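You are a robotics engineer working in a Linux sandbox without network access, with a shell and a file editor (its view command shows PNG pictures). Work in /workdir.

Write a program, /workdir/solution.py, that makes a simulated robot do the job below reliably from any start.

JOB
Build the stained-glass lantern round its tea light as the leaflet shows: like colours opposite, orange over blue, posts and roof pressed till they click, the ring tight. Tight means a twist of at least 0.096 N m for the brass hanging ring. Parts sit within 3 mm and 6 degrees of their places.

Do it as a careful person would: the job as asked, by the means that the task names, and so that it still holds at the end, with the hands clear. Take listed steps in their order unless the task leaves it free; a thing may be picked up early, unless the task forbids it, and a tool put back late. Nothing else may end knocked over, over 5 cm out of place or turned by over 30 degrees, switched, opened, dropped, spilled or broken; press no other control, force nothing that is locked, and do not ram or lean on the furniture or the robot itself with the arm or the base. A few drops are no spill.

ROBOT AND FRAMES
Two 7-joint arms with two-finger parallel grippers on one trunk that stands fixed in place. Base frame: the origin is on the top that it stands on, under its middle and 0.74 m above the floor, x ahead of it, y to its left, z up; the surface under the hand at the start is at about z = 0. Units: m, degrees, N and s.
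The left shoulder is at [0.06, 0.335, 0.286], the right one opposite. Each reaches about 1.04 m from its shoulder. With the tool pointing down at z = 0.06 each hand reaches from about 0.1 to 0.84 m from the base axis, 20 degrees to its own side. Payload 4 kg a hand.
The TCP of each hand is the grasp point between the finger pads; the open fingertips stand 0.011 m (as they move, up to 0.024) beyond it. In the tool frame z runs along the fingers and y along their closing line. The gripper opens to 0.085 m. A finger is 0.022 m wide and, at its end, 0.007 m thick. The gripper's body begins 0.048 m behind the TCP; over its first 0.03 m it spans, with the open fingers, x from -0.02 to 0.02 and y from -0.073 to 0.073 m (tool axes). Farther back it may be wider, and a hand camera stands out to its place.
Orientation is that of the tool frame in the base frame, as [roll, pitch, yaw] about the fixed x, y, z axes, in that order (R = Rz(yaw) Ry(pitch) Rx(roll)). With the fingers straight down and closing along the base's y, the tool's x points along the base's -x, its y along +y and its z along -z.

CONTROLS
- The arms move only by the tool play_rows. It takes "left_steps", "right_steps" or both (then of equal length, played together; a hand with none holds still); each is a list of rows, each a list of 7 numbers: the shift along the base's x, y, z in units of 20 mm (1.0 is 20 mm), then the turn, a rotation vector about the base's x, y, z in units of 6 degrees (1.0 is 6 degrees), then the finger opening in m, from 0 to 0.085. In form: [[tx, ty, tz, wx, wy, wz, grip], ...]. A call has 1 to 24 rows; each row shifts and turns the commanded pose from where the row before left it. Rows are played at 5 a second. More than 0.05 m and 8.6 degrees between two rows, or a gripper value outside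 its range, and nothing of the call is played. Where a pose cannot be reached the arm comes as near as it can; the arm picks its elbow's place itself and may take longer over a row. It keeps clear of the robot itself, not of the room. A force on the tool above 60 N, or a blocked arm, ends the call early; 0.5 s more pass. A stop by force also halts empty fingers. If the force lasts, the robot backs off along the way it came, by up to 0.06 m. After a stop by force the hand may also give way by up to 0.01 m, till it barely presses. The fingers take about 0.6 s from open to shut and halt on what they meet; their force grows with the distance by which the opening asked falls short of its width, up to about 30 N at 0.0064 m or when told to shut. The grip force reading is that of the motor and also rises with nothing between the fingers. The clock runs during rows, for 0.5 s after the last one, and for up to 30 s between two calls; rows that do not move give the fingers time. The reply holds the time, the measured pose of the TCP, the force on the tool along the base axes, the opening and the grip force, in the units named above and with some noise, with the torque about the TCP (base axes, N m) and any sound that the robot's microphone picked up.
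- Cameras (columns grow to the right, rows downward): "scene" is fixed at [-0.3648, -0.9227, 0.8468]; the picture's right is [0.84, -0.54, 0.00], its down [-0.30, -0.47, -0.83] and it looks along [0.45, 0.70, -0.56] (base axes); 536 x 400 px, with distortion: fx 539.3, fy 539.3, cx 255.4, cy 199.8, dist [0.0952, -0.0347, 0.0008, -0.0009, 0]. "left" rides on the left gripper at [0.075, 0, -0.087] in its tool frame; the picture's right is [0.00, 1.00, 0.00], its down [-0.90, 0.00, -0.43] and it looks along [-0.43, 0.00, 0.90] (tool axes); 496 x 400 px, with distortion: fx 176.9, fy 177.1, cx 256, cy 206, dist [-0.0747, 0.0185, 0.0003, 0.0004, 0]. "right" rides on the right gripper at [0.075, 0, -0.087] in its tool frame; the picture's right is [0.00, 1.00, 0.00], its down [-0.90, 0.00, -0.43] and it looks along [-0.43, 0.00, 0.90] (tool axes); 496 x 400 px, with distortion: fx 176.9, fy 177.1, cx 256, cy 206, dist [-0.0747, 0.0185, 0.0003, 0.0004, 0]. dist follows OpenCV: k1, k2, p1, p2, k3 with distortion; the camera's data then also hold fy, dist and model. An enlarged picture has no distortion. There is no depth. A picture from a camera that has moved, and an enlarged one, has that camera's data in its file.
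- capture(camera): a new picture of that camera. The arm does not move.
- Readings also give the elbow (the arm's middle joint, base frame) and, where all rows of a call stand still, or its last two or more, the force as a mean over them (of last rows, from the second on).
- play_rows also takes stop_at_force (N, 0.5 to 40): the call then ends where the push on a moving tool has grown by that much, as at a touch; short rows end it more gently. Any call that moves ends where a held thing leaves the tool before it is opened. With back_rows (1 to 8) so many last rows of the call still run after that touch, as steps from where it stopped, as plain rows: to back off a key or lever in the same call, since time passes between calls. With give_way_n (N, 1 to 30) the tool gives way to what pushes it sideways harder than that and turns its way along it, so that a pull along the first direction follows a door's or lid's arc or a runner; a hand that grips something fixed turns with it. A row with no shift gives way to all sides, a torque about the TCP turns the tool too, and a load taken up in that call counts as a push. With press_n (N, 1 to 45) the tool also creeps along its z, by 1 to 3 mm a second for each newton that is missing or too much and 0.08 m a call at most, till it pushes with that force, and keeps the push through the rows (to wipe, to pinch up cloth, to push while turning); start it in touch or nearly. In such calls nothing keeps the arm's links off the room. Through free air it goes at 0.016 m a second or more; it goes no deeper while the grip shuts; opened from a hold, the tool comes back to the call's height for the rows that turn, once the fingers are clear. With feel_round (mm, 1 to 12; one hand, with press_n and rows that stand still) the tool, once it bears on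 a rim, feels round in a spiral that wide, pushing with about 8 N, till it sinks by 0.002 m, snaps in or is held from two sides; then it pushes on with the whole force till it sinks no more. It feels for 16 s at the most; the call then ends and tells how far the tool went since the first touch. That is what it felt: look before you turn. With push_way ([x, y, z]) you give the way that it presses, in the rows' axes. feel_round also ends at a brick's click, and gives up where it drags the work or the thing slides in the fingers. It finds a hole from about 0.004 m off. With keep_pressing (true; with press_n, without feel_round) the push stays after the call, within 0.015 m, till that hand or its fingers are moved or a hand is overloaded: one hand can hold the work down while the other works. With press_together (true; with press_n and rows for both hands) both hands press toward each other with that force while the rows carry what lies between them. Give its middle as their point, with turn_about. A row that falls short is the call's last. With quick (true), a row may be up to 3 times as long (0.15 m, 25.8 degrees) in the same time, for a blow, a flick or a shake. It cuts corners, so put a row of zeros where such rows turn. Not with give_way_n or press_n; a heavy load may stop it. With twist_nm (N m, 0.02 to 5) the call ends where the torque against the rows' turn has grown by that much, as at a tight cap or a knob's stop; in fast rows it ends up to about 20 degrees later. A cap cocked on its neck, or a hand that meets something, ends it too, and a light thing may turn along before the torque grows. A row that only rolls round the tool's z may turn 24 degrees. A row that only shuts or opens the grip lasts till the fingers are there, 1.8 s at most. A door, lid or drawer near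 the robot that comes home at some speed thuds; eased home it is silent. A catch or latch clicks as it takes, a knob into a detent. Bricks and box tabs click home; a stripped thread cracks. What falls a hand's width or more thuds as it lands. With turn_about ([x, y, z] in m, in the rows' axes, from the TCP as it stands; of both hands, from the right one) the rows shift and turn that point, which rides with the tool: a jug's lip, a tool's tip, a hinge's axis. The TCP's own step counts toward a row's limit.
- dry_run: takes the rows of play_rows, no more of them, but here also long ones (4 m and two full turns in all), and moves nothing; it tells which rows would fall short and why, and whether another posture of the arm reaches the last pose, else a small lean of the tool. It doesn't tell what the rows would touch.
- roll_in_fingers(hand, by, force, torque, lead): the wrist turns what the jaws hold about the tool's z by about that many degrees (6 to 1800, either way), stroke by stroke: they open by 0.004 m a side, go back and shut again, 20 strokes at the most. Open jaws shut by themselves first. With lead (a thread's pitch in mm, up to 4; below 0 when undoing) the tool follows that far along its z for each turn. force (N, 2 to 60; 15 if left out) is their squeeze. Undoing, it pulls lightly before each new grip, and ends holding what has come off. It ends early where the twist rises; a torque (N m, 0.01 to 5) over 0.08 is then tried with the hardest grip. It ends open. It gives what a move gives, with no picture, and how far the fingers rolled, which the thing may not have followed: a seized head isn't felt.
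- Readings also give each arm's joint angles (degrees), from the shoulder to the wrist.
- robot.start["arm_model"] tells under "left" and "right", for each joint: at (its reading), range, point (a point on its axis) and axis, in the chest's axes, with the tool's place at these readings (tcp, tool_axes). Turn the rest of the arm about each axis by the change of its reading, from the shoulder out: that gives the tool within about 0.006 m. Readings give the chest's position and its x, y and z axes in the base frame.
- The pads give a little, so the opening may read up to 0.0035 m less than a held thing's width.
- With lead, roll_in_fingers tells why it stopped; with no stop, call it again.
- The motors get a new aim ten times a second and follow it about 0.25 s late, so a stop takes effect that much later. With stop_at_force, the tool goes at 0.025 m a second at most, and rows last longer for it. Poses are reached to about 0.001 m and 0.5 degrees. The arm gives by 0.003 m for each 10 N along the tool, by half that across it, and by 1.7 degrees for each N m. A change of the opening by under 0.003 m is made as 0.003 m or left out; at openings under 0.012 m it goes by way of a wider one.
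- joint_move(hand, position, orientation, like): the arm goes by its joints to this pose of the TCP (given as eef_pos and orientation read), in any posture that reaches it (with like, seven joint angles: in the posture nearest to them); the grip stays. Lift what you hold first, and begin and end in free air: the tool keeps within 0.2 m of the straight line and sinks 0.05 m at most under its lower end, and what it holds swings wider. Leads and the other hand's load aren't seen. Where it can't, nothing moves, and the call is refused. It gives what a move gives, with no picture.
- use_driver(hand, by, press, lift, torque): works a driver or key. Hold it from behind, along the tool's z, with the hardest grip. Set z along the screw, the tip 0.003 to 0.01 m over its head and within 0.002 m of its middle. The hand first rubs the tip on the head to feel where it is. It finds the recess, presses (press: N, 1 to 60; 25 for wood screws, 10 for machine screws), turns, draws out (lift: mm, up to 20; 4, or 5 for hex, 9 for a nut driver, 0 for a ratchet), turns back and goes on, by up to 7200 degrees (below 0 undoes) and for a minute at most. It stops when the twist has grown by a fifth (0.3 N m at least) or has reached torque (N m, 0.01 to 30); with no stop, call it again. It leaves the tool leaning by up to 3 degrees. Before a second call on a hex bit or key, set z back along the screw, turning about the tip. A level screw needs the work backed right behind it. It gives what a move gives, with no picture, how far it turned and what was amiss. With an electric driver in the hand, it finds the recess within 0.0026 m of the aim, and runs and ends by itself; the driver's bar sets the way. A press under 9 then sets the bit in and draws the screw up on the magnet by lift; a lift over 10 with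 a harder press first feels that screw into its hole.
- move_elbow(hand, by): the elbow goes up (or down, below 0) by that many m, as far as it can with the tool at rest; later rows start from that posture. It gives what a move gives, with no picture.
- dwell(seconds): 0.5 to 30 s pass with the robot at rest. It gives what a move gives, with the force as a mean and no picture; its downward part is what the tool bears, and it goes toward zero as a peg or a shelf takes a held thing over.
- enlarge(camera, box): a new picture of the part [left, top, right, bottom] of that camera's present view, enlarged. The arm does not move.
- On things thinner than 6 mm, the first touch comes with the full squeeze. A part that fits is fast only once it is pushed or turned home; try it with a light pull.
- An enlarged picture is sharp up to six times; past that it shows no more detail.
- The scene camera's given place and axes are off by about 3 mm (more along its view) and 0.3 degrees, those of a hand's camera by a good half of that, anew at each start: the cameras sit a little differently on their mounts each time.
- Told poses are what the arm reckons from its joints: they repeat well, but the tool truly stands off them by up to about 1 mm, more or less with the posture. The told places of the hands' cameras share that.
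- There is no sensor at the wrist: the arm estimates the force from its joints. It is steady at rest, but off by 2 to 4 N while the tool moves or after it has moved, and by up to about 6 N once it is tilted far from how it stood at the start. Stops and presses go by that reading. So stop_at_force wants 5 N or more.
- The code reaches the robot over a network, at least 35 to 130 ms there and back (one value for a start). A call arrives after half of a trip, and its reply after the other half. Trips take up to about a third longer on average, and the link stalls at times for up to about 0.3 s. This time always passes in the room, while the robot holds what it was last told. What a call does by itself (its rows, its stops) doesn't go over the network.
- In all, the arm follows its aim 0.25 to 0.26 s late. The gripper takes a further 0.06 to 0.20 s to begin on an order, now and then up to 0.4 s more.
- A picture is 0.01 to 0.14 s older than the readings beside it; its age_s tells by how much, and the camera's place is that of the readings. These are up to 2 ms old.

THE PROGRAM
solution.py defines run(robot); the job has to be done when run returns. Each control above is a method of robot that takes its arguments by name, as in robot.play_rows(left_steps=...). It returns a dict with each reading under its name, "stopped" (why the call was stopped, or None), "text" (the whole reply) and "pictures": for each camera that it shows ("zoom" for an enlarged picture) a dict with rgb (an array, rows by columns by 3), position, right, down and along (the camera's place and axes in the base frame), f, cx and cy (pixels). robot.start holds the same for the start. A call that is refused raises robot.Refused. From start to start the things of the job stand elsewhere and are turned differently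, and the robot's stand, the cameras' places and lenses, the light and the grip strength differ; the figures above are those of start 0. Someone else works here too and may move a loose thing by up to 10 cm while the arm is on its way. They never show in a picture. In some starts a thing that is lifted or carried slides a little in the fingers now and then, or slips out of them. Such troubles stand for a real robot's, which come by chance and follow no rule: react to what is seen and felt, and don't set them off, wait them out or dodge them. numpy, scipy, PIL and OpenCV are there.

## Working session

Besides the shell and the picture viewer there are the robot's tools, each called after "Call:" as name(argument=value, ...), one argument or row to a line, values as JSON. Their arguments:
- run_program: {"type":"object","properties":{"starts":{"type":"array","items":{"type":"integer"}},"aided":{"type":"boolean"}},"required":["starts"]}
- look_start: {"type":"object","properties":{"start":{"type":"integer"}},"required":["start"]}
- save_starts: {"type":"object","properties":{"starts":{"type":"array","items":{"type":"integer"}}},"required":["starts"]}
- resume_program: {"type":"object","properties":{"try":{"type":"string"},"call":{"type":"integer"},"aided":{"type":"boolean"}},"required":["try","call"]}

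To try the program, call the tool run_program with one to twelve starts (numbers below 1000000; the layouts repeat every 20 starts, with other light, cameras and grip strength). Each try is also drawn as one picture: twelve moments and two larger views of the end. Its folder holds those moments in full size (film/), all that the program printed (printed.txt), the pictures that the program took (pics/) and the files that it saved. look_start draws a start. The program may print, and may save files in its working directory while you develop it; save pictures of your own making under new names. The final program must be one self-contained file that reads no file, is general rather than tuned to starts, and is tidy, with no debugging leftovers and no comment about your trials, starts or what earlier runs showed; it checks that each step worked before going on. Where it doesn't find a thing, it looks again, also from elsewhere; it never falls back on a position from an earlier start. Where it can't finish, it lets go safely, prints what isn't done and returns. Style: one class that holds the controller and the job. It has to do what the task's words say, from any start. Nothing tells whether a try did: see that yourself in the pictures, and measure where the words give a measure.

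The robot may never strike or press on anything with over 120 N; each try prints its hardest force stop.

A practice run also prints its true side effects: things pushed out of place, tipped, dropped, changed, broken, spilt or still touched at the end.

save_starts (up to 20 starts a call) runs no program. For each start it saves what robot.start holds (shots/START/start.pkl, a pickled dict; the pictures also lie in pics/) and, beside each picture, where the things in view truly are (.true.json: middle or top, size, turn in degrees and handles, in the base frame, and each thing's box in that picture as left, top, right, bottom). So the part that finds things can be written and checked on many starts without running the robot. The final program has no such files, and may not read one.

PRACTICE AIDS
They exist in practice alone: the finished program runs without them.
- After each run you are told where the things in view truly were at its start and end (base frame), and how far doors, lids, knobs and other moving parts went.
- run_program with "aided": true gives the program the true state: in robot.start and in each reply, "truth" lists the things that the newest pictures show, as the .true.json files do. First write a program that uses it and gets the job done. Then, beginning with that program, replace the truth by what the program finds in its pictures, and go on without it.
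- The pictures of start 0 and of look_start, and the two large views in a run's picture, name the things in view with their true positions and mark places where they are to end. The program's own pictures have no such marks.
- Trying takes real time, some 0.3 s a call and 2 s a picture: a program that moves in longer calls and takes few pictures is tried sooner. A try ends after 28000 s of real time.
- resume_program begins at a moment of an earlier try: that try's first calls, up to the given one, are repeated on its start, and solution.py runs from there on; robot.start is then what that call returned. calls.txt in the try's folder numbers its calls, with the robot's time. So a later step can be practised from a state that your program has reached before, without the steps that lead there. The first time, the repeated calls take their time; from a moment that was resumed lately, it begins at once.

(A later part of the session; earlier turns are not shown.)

Call:
run_program(
  starts=[0,1,2,3,4,5,6,7,8,9,10,12],
  aided=true,
)

```text
start 0: the program ran to its end; ended at 682 s after 465 calls; force stops 0; side effects: none; picture: runs/027_start0/film.png
truly, at the start (base frame, m): white tea light middle [0.32, 0.2, 0.023], turned -90.0 degrees; tall blue pane middle [0.213, 0.065, 0.045], turned 0.0 degrees; grey glazing bar middle [0.213, 0.245, 0.028], turned 0.0 degrees; short orange pane middle [0.213, -0.165, 0.035], turned 0.0 degrees; tall blue pane middle [0.213, 0.11, 0.045], turned 0.0 degrees; grey glazing bar middle [0.213, 0.285, 0.028], turned 0.0 degrees; short orange pane middle [0.213, -0.21, 0.035], turned 0.0 degrees; tall green pane middle [0.213, 0.155, 0.045], turned 0.0 degrees; grey glazing bar middle [0.213, 0.325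, 0.028], turned 0.0 degrees; short red pane middle [0.213, -0.255, 0.035], turned 0.0 degrees; tall green pane middle [0.213, 0.2, 0.045], turned 0.0 degrees; grey glazing bar middle [0.213, 0.365, 0.028], turned 0.0 degrees; short red pane middle [0.213, -0.3, 0.035], turned 0.0 degrees; grooved lantern post middle [0.273, -0.365, 0.073], turned -90.0 degrees; grooved lantern post middle [0.273, -0.425, 0.073], turned -90.0 degrees; grooved lantern post middle [0.217, -0.365, 0.073], turned -90.0 degrees
truly, at the end (base frame, m): white tea light middle [0.23, -0.051, 0.037], turned -90.0 degrees; tall blue pane middle [0.187, -0.05, 0.059], turned 90.0 degrees; grey glazing bar middle [0.272, -0.051, 0.09], turned 90.0 degrees; short orange pane middle [0.213, -0.165, 0.035], turned 0.0 degrees; tall blue pane middle [0.272, -0.05, 0.059], turned 90.0 degrees; grey glazing bar middle [0.188, -0.051, 0.09], turned 90.0 degrees; short orange pane middle [0.213, -0.21, 0.035], turned 0.0 degrees; tall green pane middle [0.23, -0.008, 0.059], turned 0.0 degrees; grey glazing bar middle [0.23, -0.092, 0.09], turned 0.0 degrees; short red pane middle [0.213, -0.255, 0.035], turned 0.0 degrees; tall green pane middle [0.23, -0.093, 0.059], turned 0.0 degrees; grey glazing bar middle [0.223, 0.276, 0.019], turned -4.0 degrees; short red pane middle [0.213, -0.3, 0.035], turned 0.0 degrees; grooved lantern post middle [0.188, -0.093, 0.077], turned -90.0 degrees; grooved lantern post middle [0.272, -0.092, 0.077], turned -90.0 degrees; grooved lantern post middle [0.272, -0.008, 0.077], turned -90.0 degrees
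drops at [1, 8, 12, 18]
Stopped: the left hand was held up on its way.
Not done: glazing bar, orange pane, orange pane, red pane, red pane, roof, ring.
t 682.0 calls 465 pictures 105 clicks 4

start 1: the program ran to its end; ended at 1492 s after 1018 calls; force stops 0; side effects: none; picture: runs/027_start1/film.png
truly, at the start (base frame, m): white tea light middle [0.32, 0.2, 0.023], turned -90.0 degrees; tall blue pane middle [0.213, 0.065, 0.045], turned 0.0 degrees; grey glazing bar middle [0.213, 0.245, 0.028], turned 0.0 degrees; short orange pane middle [0.213, -0.165, 0.035], turned 0.0 degrees; tall blue pane middle [0.213, 0.11, 0.045], turned 0.0 degrees; grey glazing bar middle [0.213, 0.285, 0.028], turned 0.0 degrees; short orange pane middle [0.213, -0.21, 0.035], turned 0.0 degrees; tall green pane middle [0.213, 0.155, 0.045], turned 0.0 degrees; grey glazing bar middle [0.213, 0.325, 0.028], turned 0.0 degrees; short red pane middle [0.213, -0.255, 0.035], turned 0.0 degrees; tall green pane middle [0.213, 0.2, 0.045], turned 0.0 degrees; grey glazing bar middle [0.213, 0.365, 0.028], turned 0.0 degrees; short red pane middle [0.213, -0.3, 0.035], turned 0.0 degrees; grooved lantern post middle [0.273, -0.365, 0.073], turned -90.0 degrees; grooved lantern post middle [0.273, -0.425, 0.073], turned -90.0 degrees; grooved lantern post middle [0.217, -0.365, 0.073], turned -90.0 degrees
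truly, at the end (base frame, m): white tea light middle [0.23, -0.051, 0.037], turned -90.0 degrees; tall blue pane middle [0.188, -0.049, 0.059], turned 90.0 degrees; grey glazing bar middle [0.272, -0.049, 0.09], turned 90.0 degrees; short orange pane middle [0.189, -0.05, 0.111], turned -90.0 degrees; tall blue pane middle [0.272, -0.05, 0.059], turned 90.0 degrees; grey glazing bar middle [0.23, -0.008, 0.09], turned 0.0 degrees; short orange pane middle [0.272, -0.05, 0.111], turned -91.0 degrees; tall green pane middle [0.23, -0.091, 0.059], turned 0.0 degrees; grey glazing bar middle [0.188, -0.05, 0.09], turned 90.0 degrees; short red pane middle [0.23, -0.092, 0.111], turned 0.0 degrees; tall green pane middle [0.231, -0.007, 0.059], turned 0.0 degrees; grey glazing bar middle [0.23, -0.092, 0.09], turned 0.0 degrees; short red pane middle [0.23, -0.008, 0.111], turned 0.0 degrees; grooved lantern post middle [0.272, -0.092, 0.077], turned -90.0 degrees; grooved lantern post middle [0.188, -0.092, 0.077], turned 0.0 degrees; copper lantern roof middle [0.23, -0.05, 0.158], turned -90.0 degrees
drops at [3, 6, 10, 17]
The lantern is built.
t 1492.4 calls 1018 pictures 237 clicks 5

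start 2: the program ran to its end; ended at 1919 s after 1268 calls; force stops 0; side effects: none; picture: runs/027_start2/film.png
truly, at the start (base frame, m): white tea light middle [0.32, 0.2, 0.023], turned -90.0 degrees; tall blue pane middle [0.213, 0.065, 0.045], turned 0.0 degrees; grey glazing bar middle [0.213, 0.245, 0.028], turned 0.0 degrees; short orange pane middle [0.213, -0.165, 0.035], turned 0.0 degrees; tall blue pane middle [0.213, 0.11, 0.045], turned 0.0 degrees; grey glazing bar middle [0.213, 0.285, 0.028], turned 0.0 degrees; short orange pane middle [0.213, -0.21, 0.035], turned 0.0 degrees; tall green pane middle [0.213, 0.155, 0.045], turned 0.0 degrees; grey glazing bar middle [0.213, 0.325, 0.028], turned 0.0 degrees; short red pane middle [0.213, -0.255, 0.035], turned 0.0 degrees; tall green pane middle [0.213, 0.2, 0.045], turned 0.0 degrees; grey glazing bar middle [0.213, 0.365, 0.028], turned 0.0 degrees; short red pane middle [0.213, -0.3, 0.035], turned 0.0 degrees; grooved lantern post middle [0.273, -0.365, 0.073], turned -90.0 degrees; grooved lantern post middle [0.273, -0.425, 0.073], turned -90.0 degrees; grooved lantern post middle [0.217, -0.365, 0.073], turned -90.0 degrees
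truly, at the end (base frame, m): white tea light middle [0.23, -0.05, 0.037], turned -91.0 degrees; tall blue pane middle [0.188, -0.05, 0.059], turned 90.0 degrees; grey glazing bar middle [0.272, -0.05, 0.09], turned 90.0 degrees; short orange pane middle [0.272, -0.05, 0.111], turned 90.0 degrees; tall blue pane middle [0.272, -0.05, 0.059], turned 90.0 degrees; grey glazing bar middle [0.23, -0.008, 0.09], turned 0.0 degrees; short orange pane middle [0.188, -0.049, 0.111], turned -90.0 degrees; tall green pane middle [0.23, -0.008, 0.059], turned 0.0 degrees; grey glazing bar middle [0.188, -0.05, 0.09], turned 90.0 degrees; short red pane middle [0.229, -0.091, 0.111], turned 0.0 degrees; tall green pane middle [0.23, -0.092, 0.059], turned 0.0 degrees; grey glazing bar middle [0.229, -0.092, 0.09], turned 0.0 degrees; short red pane middle [0.23, -0.007, 0.111], turned 0.0 degrees; grooved lantern post middle [0.188, -0.008, 0.077], turned 179.0 degrees; grooved lantern post middle [0.272, -0.092, 0.077], turned -90.0 degrees; grooved lantern post middle [0.188, -0.092, 0.077], turned 0.0 degrees
drops at [0, 3, 10, 13, 18]
The lantern is built.
t 1919.3 calls 1268 pictures 298 clicks 5

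start 3: the program ran to its end; ended at 1636 s after 1002 calls; force stops 0; side effects: none; picture: runs/027_start3/film.png
truly, at the start (base frame, m): white tea light middle [0.32, 0.2, 0.023], turned -90.0 degrees; tall blue pane middle [0.213, 0.065, 0.045], turned 0.0 degrees; grey glazing bar middle [0.213, 0.245, 0.028], turned 0.0 degrees; short orange pane middle [0.213, -0.165, 0.035], turned 0.0 degrees; tall blue pane middle [0.213, 0.11, 0.045], turned 0.0 degrees; grey glazing bar middle [0.213, 0.285, 0.028], turned 0.0 degrees; short orange pane middle [0.213, -0.21, 0.035], turned 0.0 degrees; tall green pane middle [0.213, 0.155, 0.045], turned 0.0 degrees; grey glazing bar middle [0.213, 0.325, 0.028], turned 0.0 degrees; short red pane middle [0.213, -0.255, 0.035], turned 0.0 degrees; tall green pane middle [0.213, 0.2, 0.045], turned 0.0 degrees; grey glazing bar middle [0.213, 0.365, 0.028], turned 0.0 degrees; short red pane middle [0.213, -0.3, 0.035], turned 0.0 degrees; grooved lantern post middle [0.273, -0.365, 0.073], turned -90.0 degrees; grooved lantern post middle [0.273, -0.425, 0.073], turned -90.0 degrees; grooved lantern post middle [0.217, -0.365, 0.073], turned -90.0 degrees
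truly, at the end (base frame, m): white tea light middle [0.23, -0.05, 0.037], turned -90.0 degrees; tall blue pane middle [0.272, -0.05, 0.059], turned 90.0 degrees; grey glazing bar middle [0.271, -0.05, 0.09], turned 90.0 degrees; short orange pane middle [0.213, -0.165, 0.035], turned 0.0 degrees; tall blue pane middle [0.187, -0.05, 0.059], turned 90.0 degrees; grey glazing bar middle [0.326, 0.12, 0.02], turned -180.0 degrees; short orange pane middle [0.213, -0.21, 0.035], turned 0.0 degrees; tall green pane middle [0.23, -0.008, 0.059], turned 0.0 degrees; grey glazing bar middle [0.187, -0.05, 0.09], turned 90.0 degrees; short red pane middle [0.213, -0.255, 0.035], turned 0.0 degrees; tall green pane middle [0.23, -0.092, 0.059], turned 0.0 degrees; grey glazing bar middle [0.3, 0.023, 0.02], turned 9.0 degrees; short red pane middle [0.213, -0.3, 0.035], turned 0.0 degrees; grooved lantern post middle [0.188, -0.092, 0.077], turned -89.0 degrees; grooved lantern post middle [0.272, -0.092, 0.077], turned -90.0 degrees; grooved lantern post middle [0.272, -0.008, 0.077], turned -90.0 degrees
drops at [1, 5, 6, 8, 10, 11, 12, 14, 17, 18]
Stopped: no glazing bar could be found and picked up.
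Not done: glazing bar, glazing bar, orange pane, orange pane, red pane, red pane, roof, ring.
t 1635.5 calls 1002 pictures 211 clicks 4

start 4: the program ran to its end; ended at 1287 s after 836 calls; force stops 0; side effects: none; picture: runs/027_start4/film.png
truly, at the start (base frame, m): white tea light middle [0.32, 0.2, 0.023], turned -90.0 degrees; tall blue pane middle [0.213, 0.065, 0.045], turned 0.0 degrees; grey glazing bar middle [0.213, 0.245, 0.028], turned 0.0 degrees; short orange pane middle [0.213, -0.165, 0.035], turned 0.0 degrees; tall blue pane middle [0.213, 0.11, 0.045], turned 0.0 degrees; grey glazing bar middle [0.213, 0.285, 0.028], turned 0.0 degrees; short orange pane middle [0.213, -0.21, 0.035], turned 0.0 degrees; tall green pane middle [0.213, 0.155, 0.045], turned 0.0 degrees; grey glazing bar middle [0.213, 0.325, 0.028], turned 0.0 degrees; short red pane middle [0.213, -0.255, 0.035], turned 0.0 degrees; tall green pane middle [0.213, 0.2, 0.045], turned 0.0 degrees; grey glazing bar middle [0.213, 0.365, 0.028], turned 0.0 degrees; short red pane middle [0.213, -0.3, 0.035], turned 0.0 degrees; grooved lantern post middle [0.273, -0.365, 0.073], turned -90.0 degrees; grooved lantern post middle [0.273, -0.425, 0.073], turned -90.0 degrees; grooved lantern post middle [0.217, -0.365, 0.073], turned -90.0 degrees
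truly, at the end (base frame, m): white tea light middle [0.23, -0.051, 0.037], turned -91.0 degrees; tall blue pane middle [0.188, -0.049, 0.059], turned 90.0 degrees; grey glazing bar middle [0.23, -0.007, 0.09], turned 0.0 degrees; short orange pane middle [0.188, -0.049, 0.111], turned -90.0 degrees; tall blue pane middle [0.272, -0.05, 0.059], turned 90.0 degrees; grey glazing bar middle [0.271, -0.05, 0.09], turned 90.0 degrees; short orange pane middle [0.271, -0.049, 0.111], turned -90.0 degrees; tall green pane middle [0.23, -0.008, 0.059], turned 0.0 degrees; grey glazing bar middle [0.188, -0.05, 0.09], turned 90.0 degrees; short red pane middle [0.229, -0.092, 0.111], turned 0.0 degrees; tall green pane middle [0.229, -0.091, 0.059], turned -1.0 degrees; grey glazing bar middle [0.229, -0.091, 0.09], turned 0.0 degrees; grooved lantern post middle [0.188, -0.007, 0.077], turned -90.0 degrees; grooved lantern post middle [0.272, -0.092, 0.077], turned -90.0 degrees; grooved lantern post middle [0.188, -0.092, 0.077], turned -89.0 degrees; copper lantern roof middle [0.23, -0.05, 0.158], turned -90.0 degrees
drops at [8, 9, 16, 17, 18]
Stopped: no ring could be found and picked up.
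Not done: ring.
t 1286.5 calls 836 pictures 203 clicks 5

start 5: the program ran to its end; ended at 1837 s after 1259 calls; force stops 1, the hardest at 70 N; side effects: none; picture: runs/027_start5/film.png
truly, at the start (base frame, m): white tea light middle [0.32, 0.2, 0.023], turned -90.0 degrees; tall blue pane middle [0.213, 0.065, 0.045], turned 0.0 degrees; grey glazing bar middle [0.213, 0.245, 0.028], turned 0.0 degrees; short orange pane middle [0.213, -0.165, 0.035], turned 0.0 degrees; tall blue pane middle [0.213, 0.11, 0.045], turned 0.0 degrees; grey glazing bar middle [0.213, 0.285, 0.028], turned 0.0 degrees; short orange pane middle [0.213, -0.21, 0.035], turned 0.0 degrees; tall green pane middle [0.213, 0.155, 0.045], turned 0.0 degrees; grey glazing bar middle [0.213, 0.325, 0.028], turned 0.0 degrees; short red pane middle [0.213, -0.255, 0.035], turned 0.0 degrees; tall green pane middle [0.213, 0.2, 0.045], turned 0.0 degrees; grey glazing bar middle [0.213, 0.365, 0.028], turned 0.0 degrees; short red pane middle [0.213, -0.3, 0.035], turned 0.0 degrees; grooved lantern post middle [0.273, -0.365, 0.073], turned -90.0 degrees; grooved lantern post middle [0.273, -0.425, 0.073], turned -90.0 degrees; grooved lantern post middle [0.217, -0.365, 0.073], turned -90.0 degrees
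truly, at the end (base frame, m): white tea light middle [0.23, -0.05, 0.037], turned -90.0 degrees; tall blue pane middle [0.272, -0.051, 0.059], turned 90.0 degrees; grey glazing bar middle [0.272, -0.05, 0.09], turned 90.0 degrees; short orange pane middle [0.271, -0.05, 0.111], turned -91.0 degrees; tall blue pane middle [0.188, -0.049, 0.059], turned 90.0 degrees; grey glazing bar middle [0.23, -0.008, 0.09], turned -1.0 degrees; short orange pane middle [0.188, -0.05, 0.111], turned -90.0 degrees; tall green pane middle [0.23, -0.092, 0.059], turned 0.0 degrees; grey glazing bar middle [0.23, -0.092, 0.09], turned -1.0 degrees; short red pane middle [0.229, -0.092, 0.111], turned 0.0 degrees; tall green pane middle [0.231, -0.008, 0.059], turned -1.0 degrees; grey glazing bar middle [0.188, -0.049, 0.09], turned 90.0 degrees; short red pane middle [0.23, -0.008, 0.111], turned -1.0 degrees; grooved lantern post middle [0.272, -0.008, 0.077], turned -90.0 degrees; grooved lantern post middle [0.188, -0.092, 0.077], turned 0.0 degrees; grooved lantern post middle [0.272, -0.092, 0.077], turned -90.0 degrees
drops at [0, 3, 5, 7, 8, 10, 13, 17, 18]
The lantern is built.
t 1836.9 calls 1259 pictures 310 clicks 5

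start 6: the program ran to its end; ended at 1469 s after 1012 calls; force stops 0; side effects: none; picture: runs/027_start6/film.png
truly, at the start (base frame, m): white tea light middle [0.32, 0.2, 0.023], turned -90.0 degrees; tall blue pane middle [0.213, 0.065, 0.045], turned 0.0 degrees; grey glazing bar middle [0.213, 0.245, 0.028], turned 0.0 degrees; short orange pane middle [0.213, -0.165, 0.035], turned 0.0 degrees; tall blue pane middle [0.213, 0.11, 0.045], turned 0.0 degrees; grey glazing bar middle [0.213, 0.285, 0.028], turned 0.0 degrees; short orange pane middle [0.213, -0.21, 0.035], turned 0.0 degrees; tall green pane middle [0.213, 0.155, 0.045], turned 0.0 degrees; grey glazing bar middle [0.213, 0.325, 0.028], turned 0.0 degrees; short red pane middle [0.213, -0.255, 0.035], turned 0.0 degrees; tall green pane middle [0.213, 0.2, 0.045], turned 0.0 degrees; grey glazing bar middle [0.213, 0.365, 0.028], turned 0.0 degrees; short red pane middle [0.213, -0.3, 0.035], turned 0.0 degrees; grooved lantern post middle [0.273, -0.365, 0.073], turned -90.0 degrees; grooved lantern post middle [0.273, -0.425, 0.073], turned -90.0 degrees; grooved lantern post middle [0.217, -0.365, 0.073], turned -90.0 degrees
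truly, at the end (base frame, m): white tea light middle [0.23, -0.051, 0.037], turned -91.0 degrees; tall blue pane middle [0.188, -0.049, 0.059], turned 89.0 degrees; grey glazing bar middle [0.272, -0.051, 0.09], turned 89.0 degrees; short orange pane middle [0.188, -0.05, 0.111], turned -91.0 degrees; tall blue pane middle [0.272, -0.051, 0.059], turned 90.0 degrees; grey glazing bar middle [0.188, -0.049, 0.09], turned 90.0 degrees; short orange pane middle [0.272, -0.051, 0.111], turned -91.0 degrees; tall green pane middle [0.229, -0.092, 0.059], turned -1.0 degrees; grey glazing bar middle [0.229, -0.092, 0.09], turned -1.0 degrees; short red pane middle [0.23, -0.092, 0.111], turned -1.0 degrees; tall green pane middle [0.23, -0.008, 0.059], turned -1.0 degrees; grey glazing bar middle [0.23, -0.008, 0.09], turned -1.0 degrees; grooved lantern post middle [0.188, -0.008, 0.077], turned -90.0 degrees; grooved lantern post middle [0.272, -0.092, 0.077], turned -90.0 degrees; grooved lantern post middle [0.188, -0.092, 0.077], turned 0.0 degrees; copper lantern roof middle [0.23, -0.05, 0.158], turned -90.0 degrees
drops at [4, 6, 7, 13, 18]
The lantern is built.
t 1468.6 calls 1012 pictures 239 clicks 5

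start 7: the program ran to its end; ended at 1186 s after 757 calls; force stops 0; side effects: none; picture: runs/027_start7/film.png
truly, at the start (base frame, m): white tea light middle [0.32, 0.2, 0.023], turned -90.0 degrees; tall blue pane middle [0.213, 0.065, 0.045], turned 0.0 degrees; grey glazing bar middle [0.213, 0.245, 0.028], turned 0.0 degrees; short orange pane middle [0.213, -0.165, 0.035], turned 0.0 degrees; tall blue pane middle [0.213, 0.11, 0.045], turned 0.0 degrees; grey glazing bar middle [0.213, 0.285, 0.028], turned 0.0 degrees; short orange pane middle [0.213, -0.21, 0.035], turned 0.0 degrees; tall green pane middle [0.213, 0.155, 0.045], turned 0.0 degrees; grey glazing bar middle [0.213, 0.325, 0.028], turned 0.0 degrees; short red pane middle [0.213, -0.255, 0.035], turned 0.0 degrees; tall green pane middle [0.213, 0.2, 0.045], turned 0.0 degrees; grey glazing bar middle [0.213, 0.365, 0.028], turned 0.0 degrees; short red pane middle [0.213, -0.3, 0.035], turned 0.0 degrees; grooved lantern post middle [0.273, -0.365, 0.073], turned -90.0 degrees; grooved lantern post middle [0.273, -0.425, 0.073], turned -90.0 degrees; grooved lantern post middle [0.217, -0.365, 0.073], turned -90.0 degrees
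truly, at the end (base frame, m): white tea light middle [0.237, -0.056, 0.037], turned -91.0 degrees; tall blue pane middle [0.195, -0.055, 0.059], turned 89.0 degrees; grey glazing bar middle [0.236, -0.097, 0.09], turned -1.0 degrees; short orange pane middle [0.218, -0.17, 0.035], turned -1.0 degrees; tall blue pane middle [0.279, -0.056, 0.059], turned 89.0 degrees; grey glazing bar middle [0.279, -0.056, 0.09], turned 89.0 degrees; short orange pane middle [0.217, -0.215, 0.035], turned -1.0 degrees; tall green pane middle [0.237, -0.013, 0.059], turned -1.0 degrees; grey glazing bar middle [0.226, 0.353, 0.019], turned -1.0 degrees; short red pane middle [0.217, -0.26, 0.035], turned -1.0 degrees; tall green pane middle [0.237, -0.097, 0.059], turned -1.0 degrees; grey glazing bar middle [0.195, -0.055, 0.09], turned 89.0 degrees; short red pane middle [0.216, -0.305, 0.035], turned -1.0 degrees; grooved lantern post middle [0.28, -0.014, 0.077], turned -90.0 degrees; grooved lantern post middle [0.196, -0.013, 0.077], turned -91.0 degrees; grooved lantern post middle [0.278, -0.098, 0.077], turned -90.0 degrees
drops at [9, 10, 17]
Stopped: no glazing bar could be found and picked up.
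Not done: glazing bar, orange pane, orange pane, red pane, red pane, roof, ring.
t 1186.4 calls 757 pictures 198 clicks 4

start 8: the program ran to its end; ended at 1380 s after 948 calls; force stops 0; side effects: none; picture: runs/027_start8/film.png
truly, at the start (base frame, m): white tea light middle [0.32, 0.2, 0.023], turned -90.0 degrees; tall blue pane middle [0.213, 0.065, 0.045], turned 0.0 degrees; grey glazing bar middle [0.213, 0.245, 0.028], turned 0.0 degrees; short orange pane middle [0.213, -0.165, 0.035], turned 0.0 degrees; tall blue pane middle [0.213, 0.11, 0.045], turned 0.0 degrees; grey glazing bar middle [0.213, 0.285, 0.028], turned 0.0 degrees; short orange pane middle [0.213, -0.21, 0.035], turned 0.0 degrees; tall green pane middle [0.213, 0.155, 0.045], turned 0.0 degrees; grey glazing bar middle [0.213, 0.325, 0.028], turned 0.0 degrees; short red pane middle [0.213, -0.255, 0.035], turned 0.0 degrees; tall green pane middle [0.213, 0.2, 0.045], turned 0.0 degrees; grey glazing bar middle [0.213, 0.365, 0.028], turned 0.0 degrees; short red pane middle [0.213, -0.3, 0.035], turned 0.0 degrees; grooved lantern post middle [0.273, -0.365, 0.073], turned -90.0 degrees; grooved lantern post middle [0.273, -0.425, 0.073], turned -90.0 degrees; grooved lantern post middle [0.217, -0.365, 0.073], turned -90.0 degrees
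truly, at the end (base frame, m): white tea light middle [0.23, -0.05, 0.037], turned -90.0 degrees; tall blue pane middle [0.188, -0.05, 0.059], turned -90.0 degrees; grey glazing bar middle [0.272, -0.05, 0.09], turned 89.0 degrees; short orange pane middle [0.188, -0.049, 0.111], turned -90.0 degrees; tall blue pane middle [0.272, -0.05, 0.059], turned 89.0 degrees; grey glazing bar middle [0.188, -0.05, 0.09], turned 89.0 degrees; short orange pane middle [0.272, -0.051, 0.111], turned -91.0 degrees; tall green pane middle [0.23, -0.008, 0.059], turned 0.0 degrees; grey glazing bar middle [0.229, -0.092, 0.09], turned -1.0 degrees; short red pane middle [0.23, -0.092, 0.111], turned 0.0 degrees; tall green pane middle [0.229, -0.092, 0.059], turned -1.0 degrees; grey glazing bar middle [0.231, -0.008, 0.09], turned 0.0 degrees; short red pane middle [0.23, -0.008, 0.111], turned -1.0 degrees; grooved lantern post middle [0.272, -0.008, 0.077], turned -91.0 degrees; grooved lantern post middle [0.188, -0.008, 0.077], turned -91.0 degrees; grooved lantern post middle [0.272, -0.092, 0.077], turned -90.0 degrees
drops at [6, 12, 14, 18]
The lantern is built.
t 1380.0 calls 948 pictures 226 clicks 5

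start 9: the program ran to its end; ended at 1515 s after 1031 calls; force stops 0; side effects: none; picture: runs/027_start9/film.png
truly, at the start (base frame, m): white tea light middle [0.32, 0.2, 0.023], turned -90.0 degrees; tall blue pane middle [0.213, 0.065, 0.045], turned 0.0 degrees; grey glazing bar middle [0.213, 0.245, 0.028], turned 0.0 degrees; short orange pane middle [0.213, -0.165, 0.035], turned 0.0 degrees; tall blue pane middle [0.213, 0.11, 0.045], turned 0.0 degrees; grey glazing bar middle [0.213, 0.285, 0.028], turned 0.0 degrees; short orange pane middle [0.213, -0.21, 0.035], turned 0.0 degrees; tall green pane middle [0.213, 0.155, 0.045], turned 0.0 degrees; grey glazing bar middle [0.213, 0.325, 0.028], turned 0.0 degrees; short red pane middle [0.213, -0.255, 0.035], turned 0.0 degrees; tall green pane middle [0.213, 0.2, 0.045], turned 0.0 degrees; grey glazing bar middle [0.213, 0.365, 0.028], turned 0.0 degrees; short red pane middle [0.213, -0.3, 0.035], turned 0.0 degrees; grooved lantern post middle [0.273, -0.365, 0.073], turned -90.0 degrees; grooved lantern post middle [0.273, -0.425, 0.073], turned -90.0 degrees; grooved lantern post middle [0.217, -0.365, 0.073], turned -90.0 degrees
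truly, at the end (base frame, m): white tea light middle [0.23, -0.05, 0.037], turned -91.0 degrees; tall blue pane middle [0.188, -0.05, 0.059], turned 90.0 degrees; grey glazing bar middle [0.23, -0.008, 0.09], turned 0.0 degrees; short orange pane middle [0.188, -0.05, 0.111], turned -90.0 degrees; tall blue pane middle [0.272, -0.05, 0.059], turned 90.0 degrees; grey glazing bar middle [0.272, -0.05, 0.09], turned 90.0 degrees; short orange pane middle [0.272, -0.049, 0.111], turned -90.0 degrees; tall green pane middle [0.23, -0.008, 0.059], turned 0.0 degrees; grey glazing bar middle [0.188, -0.049, 0.09], turned 90.0 degrees; short red pane middle [0.23, -0.008, 0.111], turned 0.0 degrees; tall green pane middle [0.23, -0.092, 0.059], turned 0.0 degrees; grey glazing bar middle [0.23, -0.092, 0.09], turned 0.0 degrees; short red pane middle [0.23, -0.091, 0.111], turned 0.0 degrees; grooved lantern post middle [0.272, -0.008, 0.077], turned -90.0 degrees; grooved lantern post middle [0.188, -0.008, 0.077], turned -90.0 degrees; grooved lantern post middle [0.272, -0.092, 0.077], turned -90.0 degrees
drops at [0, 9, 12, 15, 17]
The lantern is built.
t 1514.8 calls 1031 pictures 244 clicks 5

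start 10: the program ran to its end; ended at 852 s after 509 calls; force stops 0; side effects: none; picture: runs/027_start10/film.png
truly, at the start (base frame, m): white tea light middle [0.32, 0.2, 0.023], turned -90.0 degrees; tall blue pane middle [0.213, 0.065, 0.045], turned 0.0 degrees; grey glazing bar middle [0.213, 0.245, 0.028], turned 0.0 degrees; short orange pane middle [0.213, -0.165, 0.035], turned 0.0 degrees; tall blue pane middle [0.213, 0.11, 0.045], turned 0.0 degrees; grey glazing bar middle [0.213, 0.285, 0.028], turned 0.0 degrees; short orange pane middle [0.213, -0.21, 0.035], turned 0.0 degrees; tall green pane middle [0.213, 0.155, 0.045], turned 0.0 degrees; grey glazing bar middle [0.213, 0.325, 0.028], turned 0.0 degrees; short red pane middle [0.213, -0.255, 0.035], turned 0.0 degrees; tall green pane middle [0.213, 0.2, 0.045], turned 0.0 degrees; grey glazing bar middle [0.213, 0.365, 0.028], turned 0.0 degrees; short red pane middle [0.213, -0.3, 0.035], turned 0.0 degrees; grooved lantern post middle [0.273, -0.365, 0.073], turned -90.0 degrees; grooved lantern post middle [0.273, -0.425, 0.073], turned -90.0 degrees; grooved lantern post middle [0.217, -0.365, 0.073], turned -90.0 degrees
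truly, at the end (base frame, m): white tea light middle [0.23, -0.051, 0.037], turned -90.0 degrees; tall blue pane middle [0.272, -0.051, 0.059], turned 90.0 degrees; grey glazing bar middle [0.326, 0.102, 0.02], turned 4.0 degrees; short orange pane middle [0.213, -0.165, 0.035], turned 0.0 degrees; tall blue pane middle [0.187, -0.051, 0.059], turned 90.0 degrees; grey glazing bar middle [0.213, 0.294, 0.019], turned -1.0 degrees; short orange pane middle [0.213, -0.21, 0.035], turned 0.0 degrees; tall green pane middle [0.23, -0.092, 0.059], turned 0.0 degrees; grey glazing bar middle [0.213, 0.325, 0.028], turned 0.0 degrees; short red pane middle [0.213, -0.255, 0.035], turned 0.0 degrees; tall green pane middle [0.314, 0.233, 0.017], turned -10.0 degrees; grey glazing bar middle [0.213, 0.365, 0.028], turned 0.0 degrees; short red pane middle [0.213, -0.3, 0.035], turned 0.0 degrees; grooved lantern post middle [0.188, -0.092, 0.077], turned -180.0 degrees; grooved lantern post middle [0.272, -0.092, 0.077], turned -90.0 degrees; grooved lantern post middle [0.272, -0.008, 0.077], turned -90.0 degrees
drops at [0, 1, 5, 7, 8, 9, 11, 18]
Stopped: the right hand was held up on its way.
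Not done: green pane, glazing bar, glazing bar, glazing bar, glazing bar, orange pane, orange pane, red pane, red pane, roof, ring.
t 852.4 calls 509 pictures 108 clicks 4

start 12: the program ran to its end; ended at 947 s after 524 calls; force stops 0; side effects: none; picture: runs/027_start12/film.png
truly, at the start (base frame, m): white tea light middle [0.32, 0.2, 0.023], turned -90.0 degrees; tall blue pane middle [0.213, 0.065, 0.045], turned 0.0 degrees; grey glazing bar middle [0.213, 0.245, 0.028], turned 0.0 degrees; short orange pane middle [0.213, -0.165, 0.035], turned 0.0 degrees; tall blue pane middle [0.213, 0.11, 0.045], turned 0.0 degrees; grey glazing bar middle [0.213, 0.285, 0.028], turned 0.0 degrees; short orange pane middle [0.213, -0.21, 0.035], turned 0.0 degrees; tall green pane middle [0.213, 0.155, 0.045], turned 0.0 degrees; grey glazing bar middle [0.213, 0.325, 0.028], turned 0.0 degrees; short red pane middle [0.213, -0.255, 0.035], turned 0.0 degrees; tall green pane middle [0.213, 0.2, 0.045], turned 0.0 degrees; grey glazing bar middle [0.213, 0.365, 0.028], turned 0.0 degrees; short red pane middle [0.213, -0.3, 0.035], turned 0.0 degrees; grooved lantern post middle [0.273, -0.365, 0.073], turned -90.0 degrees; grooved lantern post middle [0.273, -0.425, 0.073], turned -90.0 degrees; grooved lantern post middle [0.217, -0.365, 0.073], turned -90.0 degrees
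truly, at the end (base frame, m): white tea light middle [0.231, -0.05, 0.037], turned -90.0 degrees; tall blue pane middle [0.213, 0.065, 0.045], turned 0.0 degrees; grey glazing bar middle [0.213, 0.245, 0.028], turned 0.0 degrees; short orange pane middle [0.213, -0.165, 0.035], turned 0.0 degrees; tall blue pane middle [0.213, 0.11, 0.045], turned 0.0 degrees; grey glazing bar middle [0.213, 0.285, 0.028], turned 0.0 degrees; short orange pane middle [0.213, -0.21, 0.035], turned 0.0 degrees; tall green pane middle [0.213, 0.155, 0.045], turned 0.0 degrees; grey glazing bar middle [0.213, 0.325, 0.028], turned 0.0 degrees; short red pane middle [0.213, -0.255, 0.035], turned 0.0 degrees; tall green pane middle [0.213, 0.2, 0.045], turned 0.0 degrees; grey glazing bar middle [0.213, 0.365, 0.028], turned 0.0 degrees; short red pane middle [0.212, -0.3, 0.035], turned 0.0 degrees; grooved lantern post middle [0.188, -0.008, 0.077], turned 90.0 degrees; grooved lantern post middle [0.273, -0.311, 0.034], turned 12.0 degrees; grooved lantern post middle [0.272, -0.008, 0.077], turned -89.0 degrees
drops at [0, 1, 2, 6, 13, 18]
Stopped: no post could be found and picked up.
Not done: post, blue pane, blue pane, green pane, green pane, glazing bar, glazing bar, glazing bar, glazing bar, orange pane, orange pane, red pane, red pane, roof, ring.
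t 947.2 calls 523 pictures 130 clicks 3
```

```bash
cd /workdir; ls; ls runs | tail -20; wc -l src/main.py; cat dev/ev.sh dev/l.sh dev/mk.sh
```

```text
dev
pics
runs
shots
solution.py
src
start0
025_start3
025_start4
025_start5
025_start6
025_start7
025_start8
025_start9
026_start11
027_start0
027_start1
027_start10
027_start12
027_start2
027_start3
027_start4
027_start5
027_start6
027_start7
027_start8
027_start9
1275 src/main.py
#!/bin/bash
for d in "$@"; do echo "### $d"; grep -E '!!|R (match|grab|hand_over|lay_down|renew_hold)' $d/log.txt | grep -v "heard=.*snap.* stopped=None" | grep -vE 'retrieve -> False|sight -> False|inspect -> None' | sed -E 's/mount_part\///; s/; the commanded.*//; s/ y \[.*\] w/ w/; s/ +/ /g; s/grooved lantern //; s/heard=None //' | cut -c1-${W:-170}; done
#!/bin/bash
# l.sh run from to
awk -v a=$2 -v b=$3 '/^    #/{n=substr($1,2)+0} n>=a && n<=b' runs/$1/log.txt | sed -E 's/ t[0-9.]+ / /; s/ J \[.*//; s/ Tz [-0-9.]+//; s/ +/ /g; s/(place|fetch|retrieve|mount_part)\///g; s/\[ /[/g; s/ \]/]/g' | cut -c1-${W:-150}
#!/bin/bash
cd /workdir; if [ "$1" = final ]; then cp src/main.py solution.py; else cat src/main.py dev/debug.py $@ > solution.py; fi; python3 -m pyflakes solution.py 2>/dev/null | grep -v redefinition; python3 -c "import ast;ast.parse(open('/workdir/solution.py').read())"
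```

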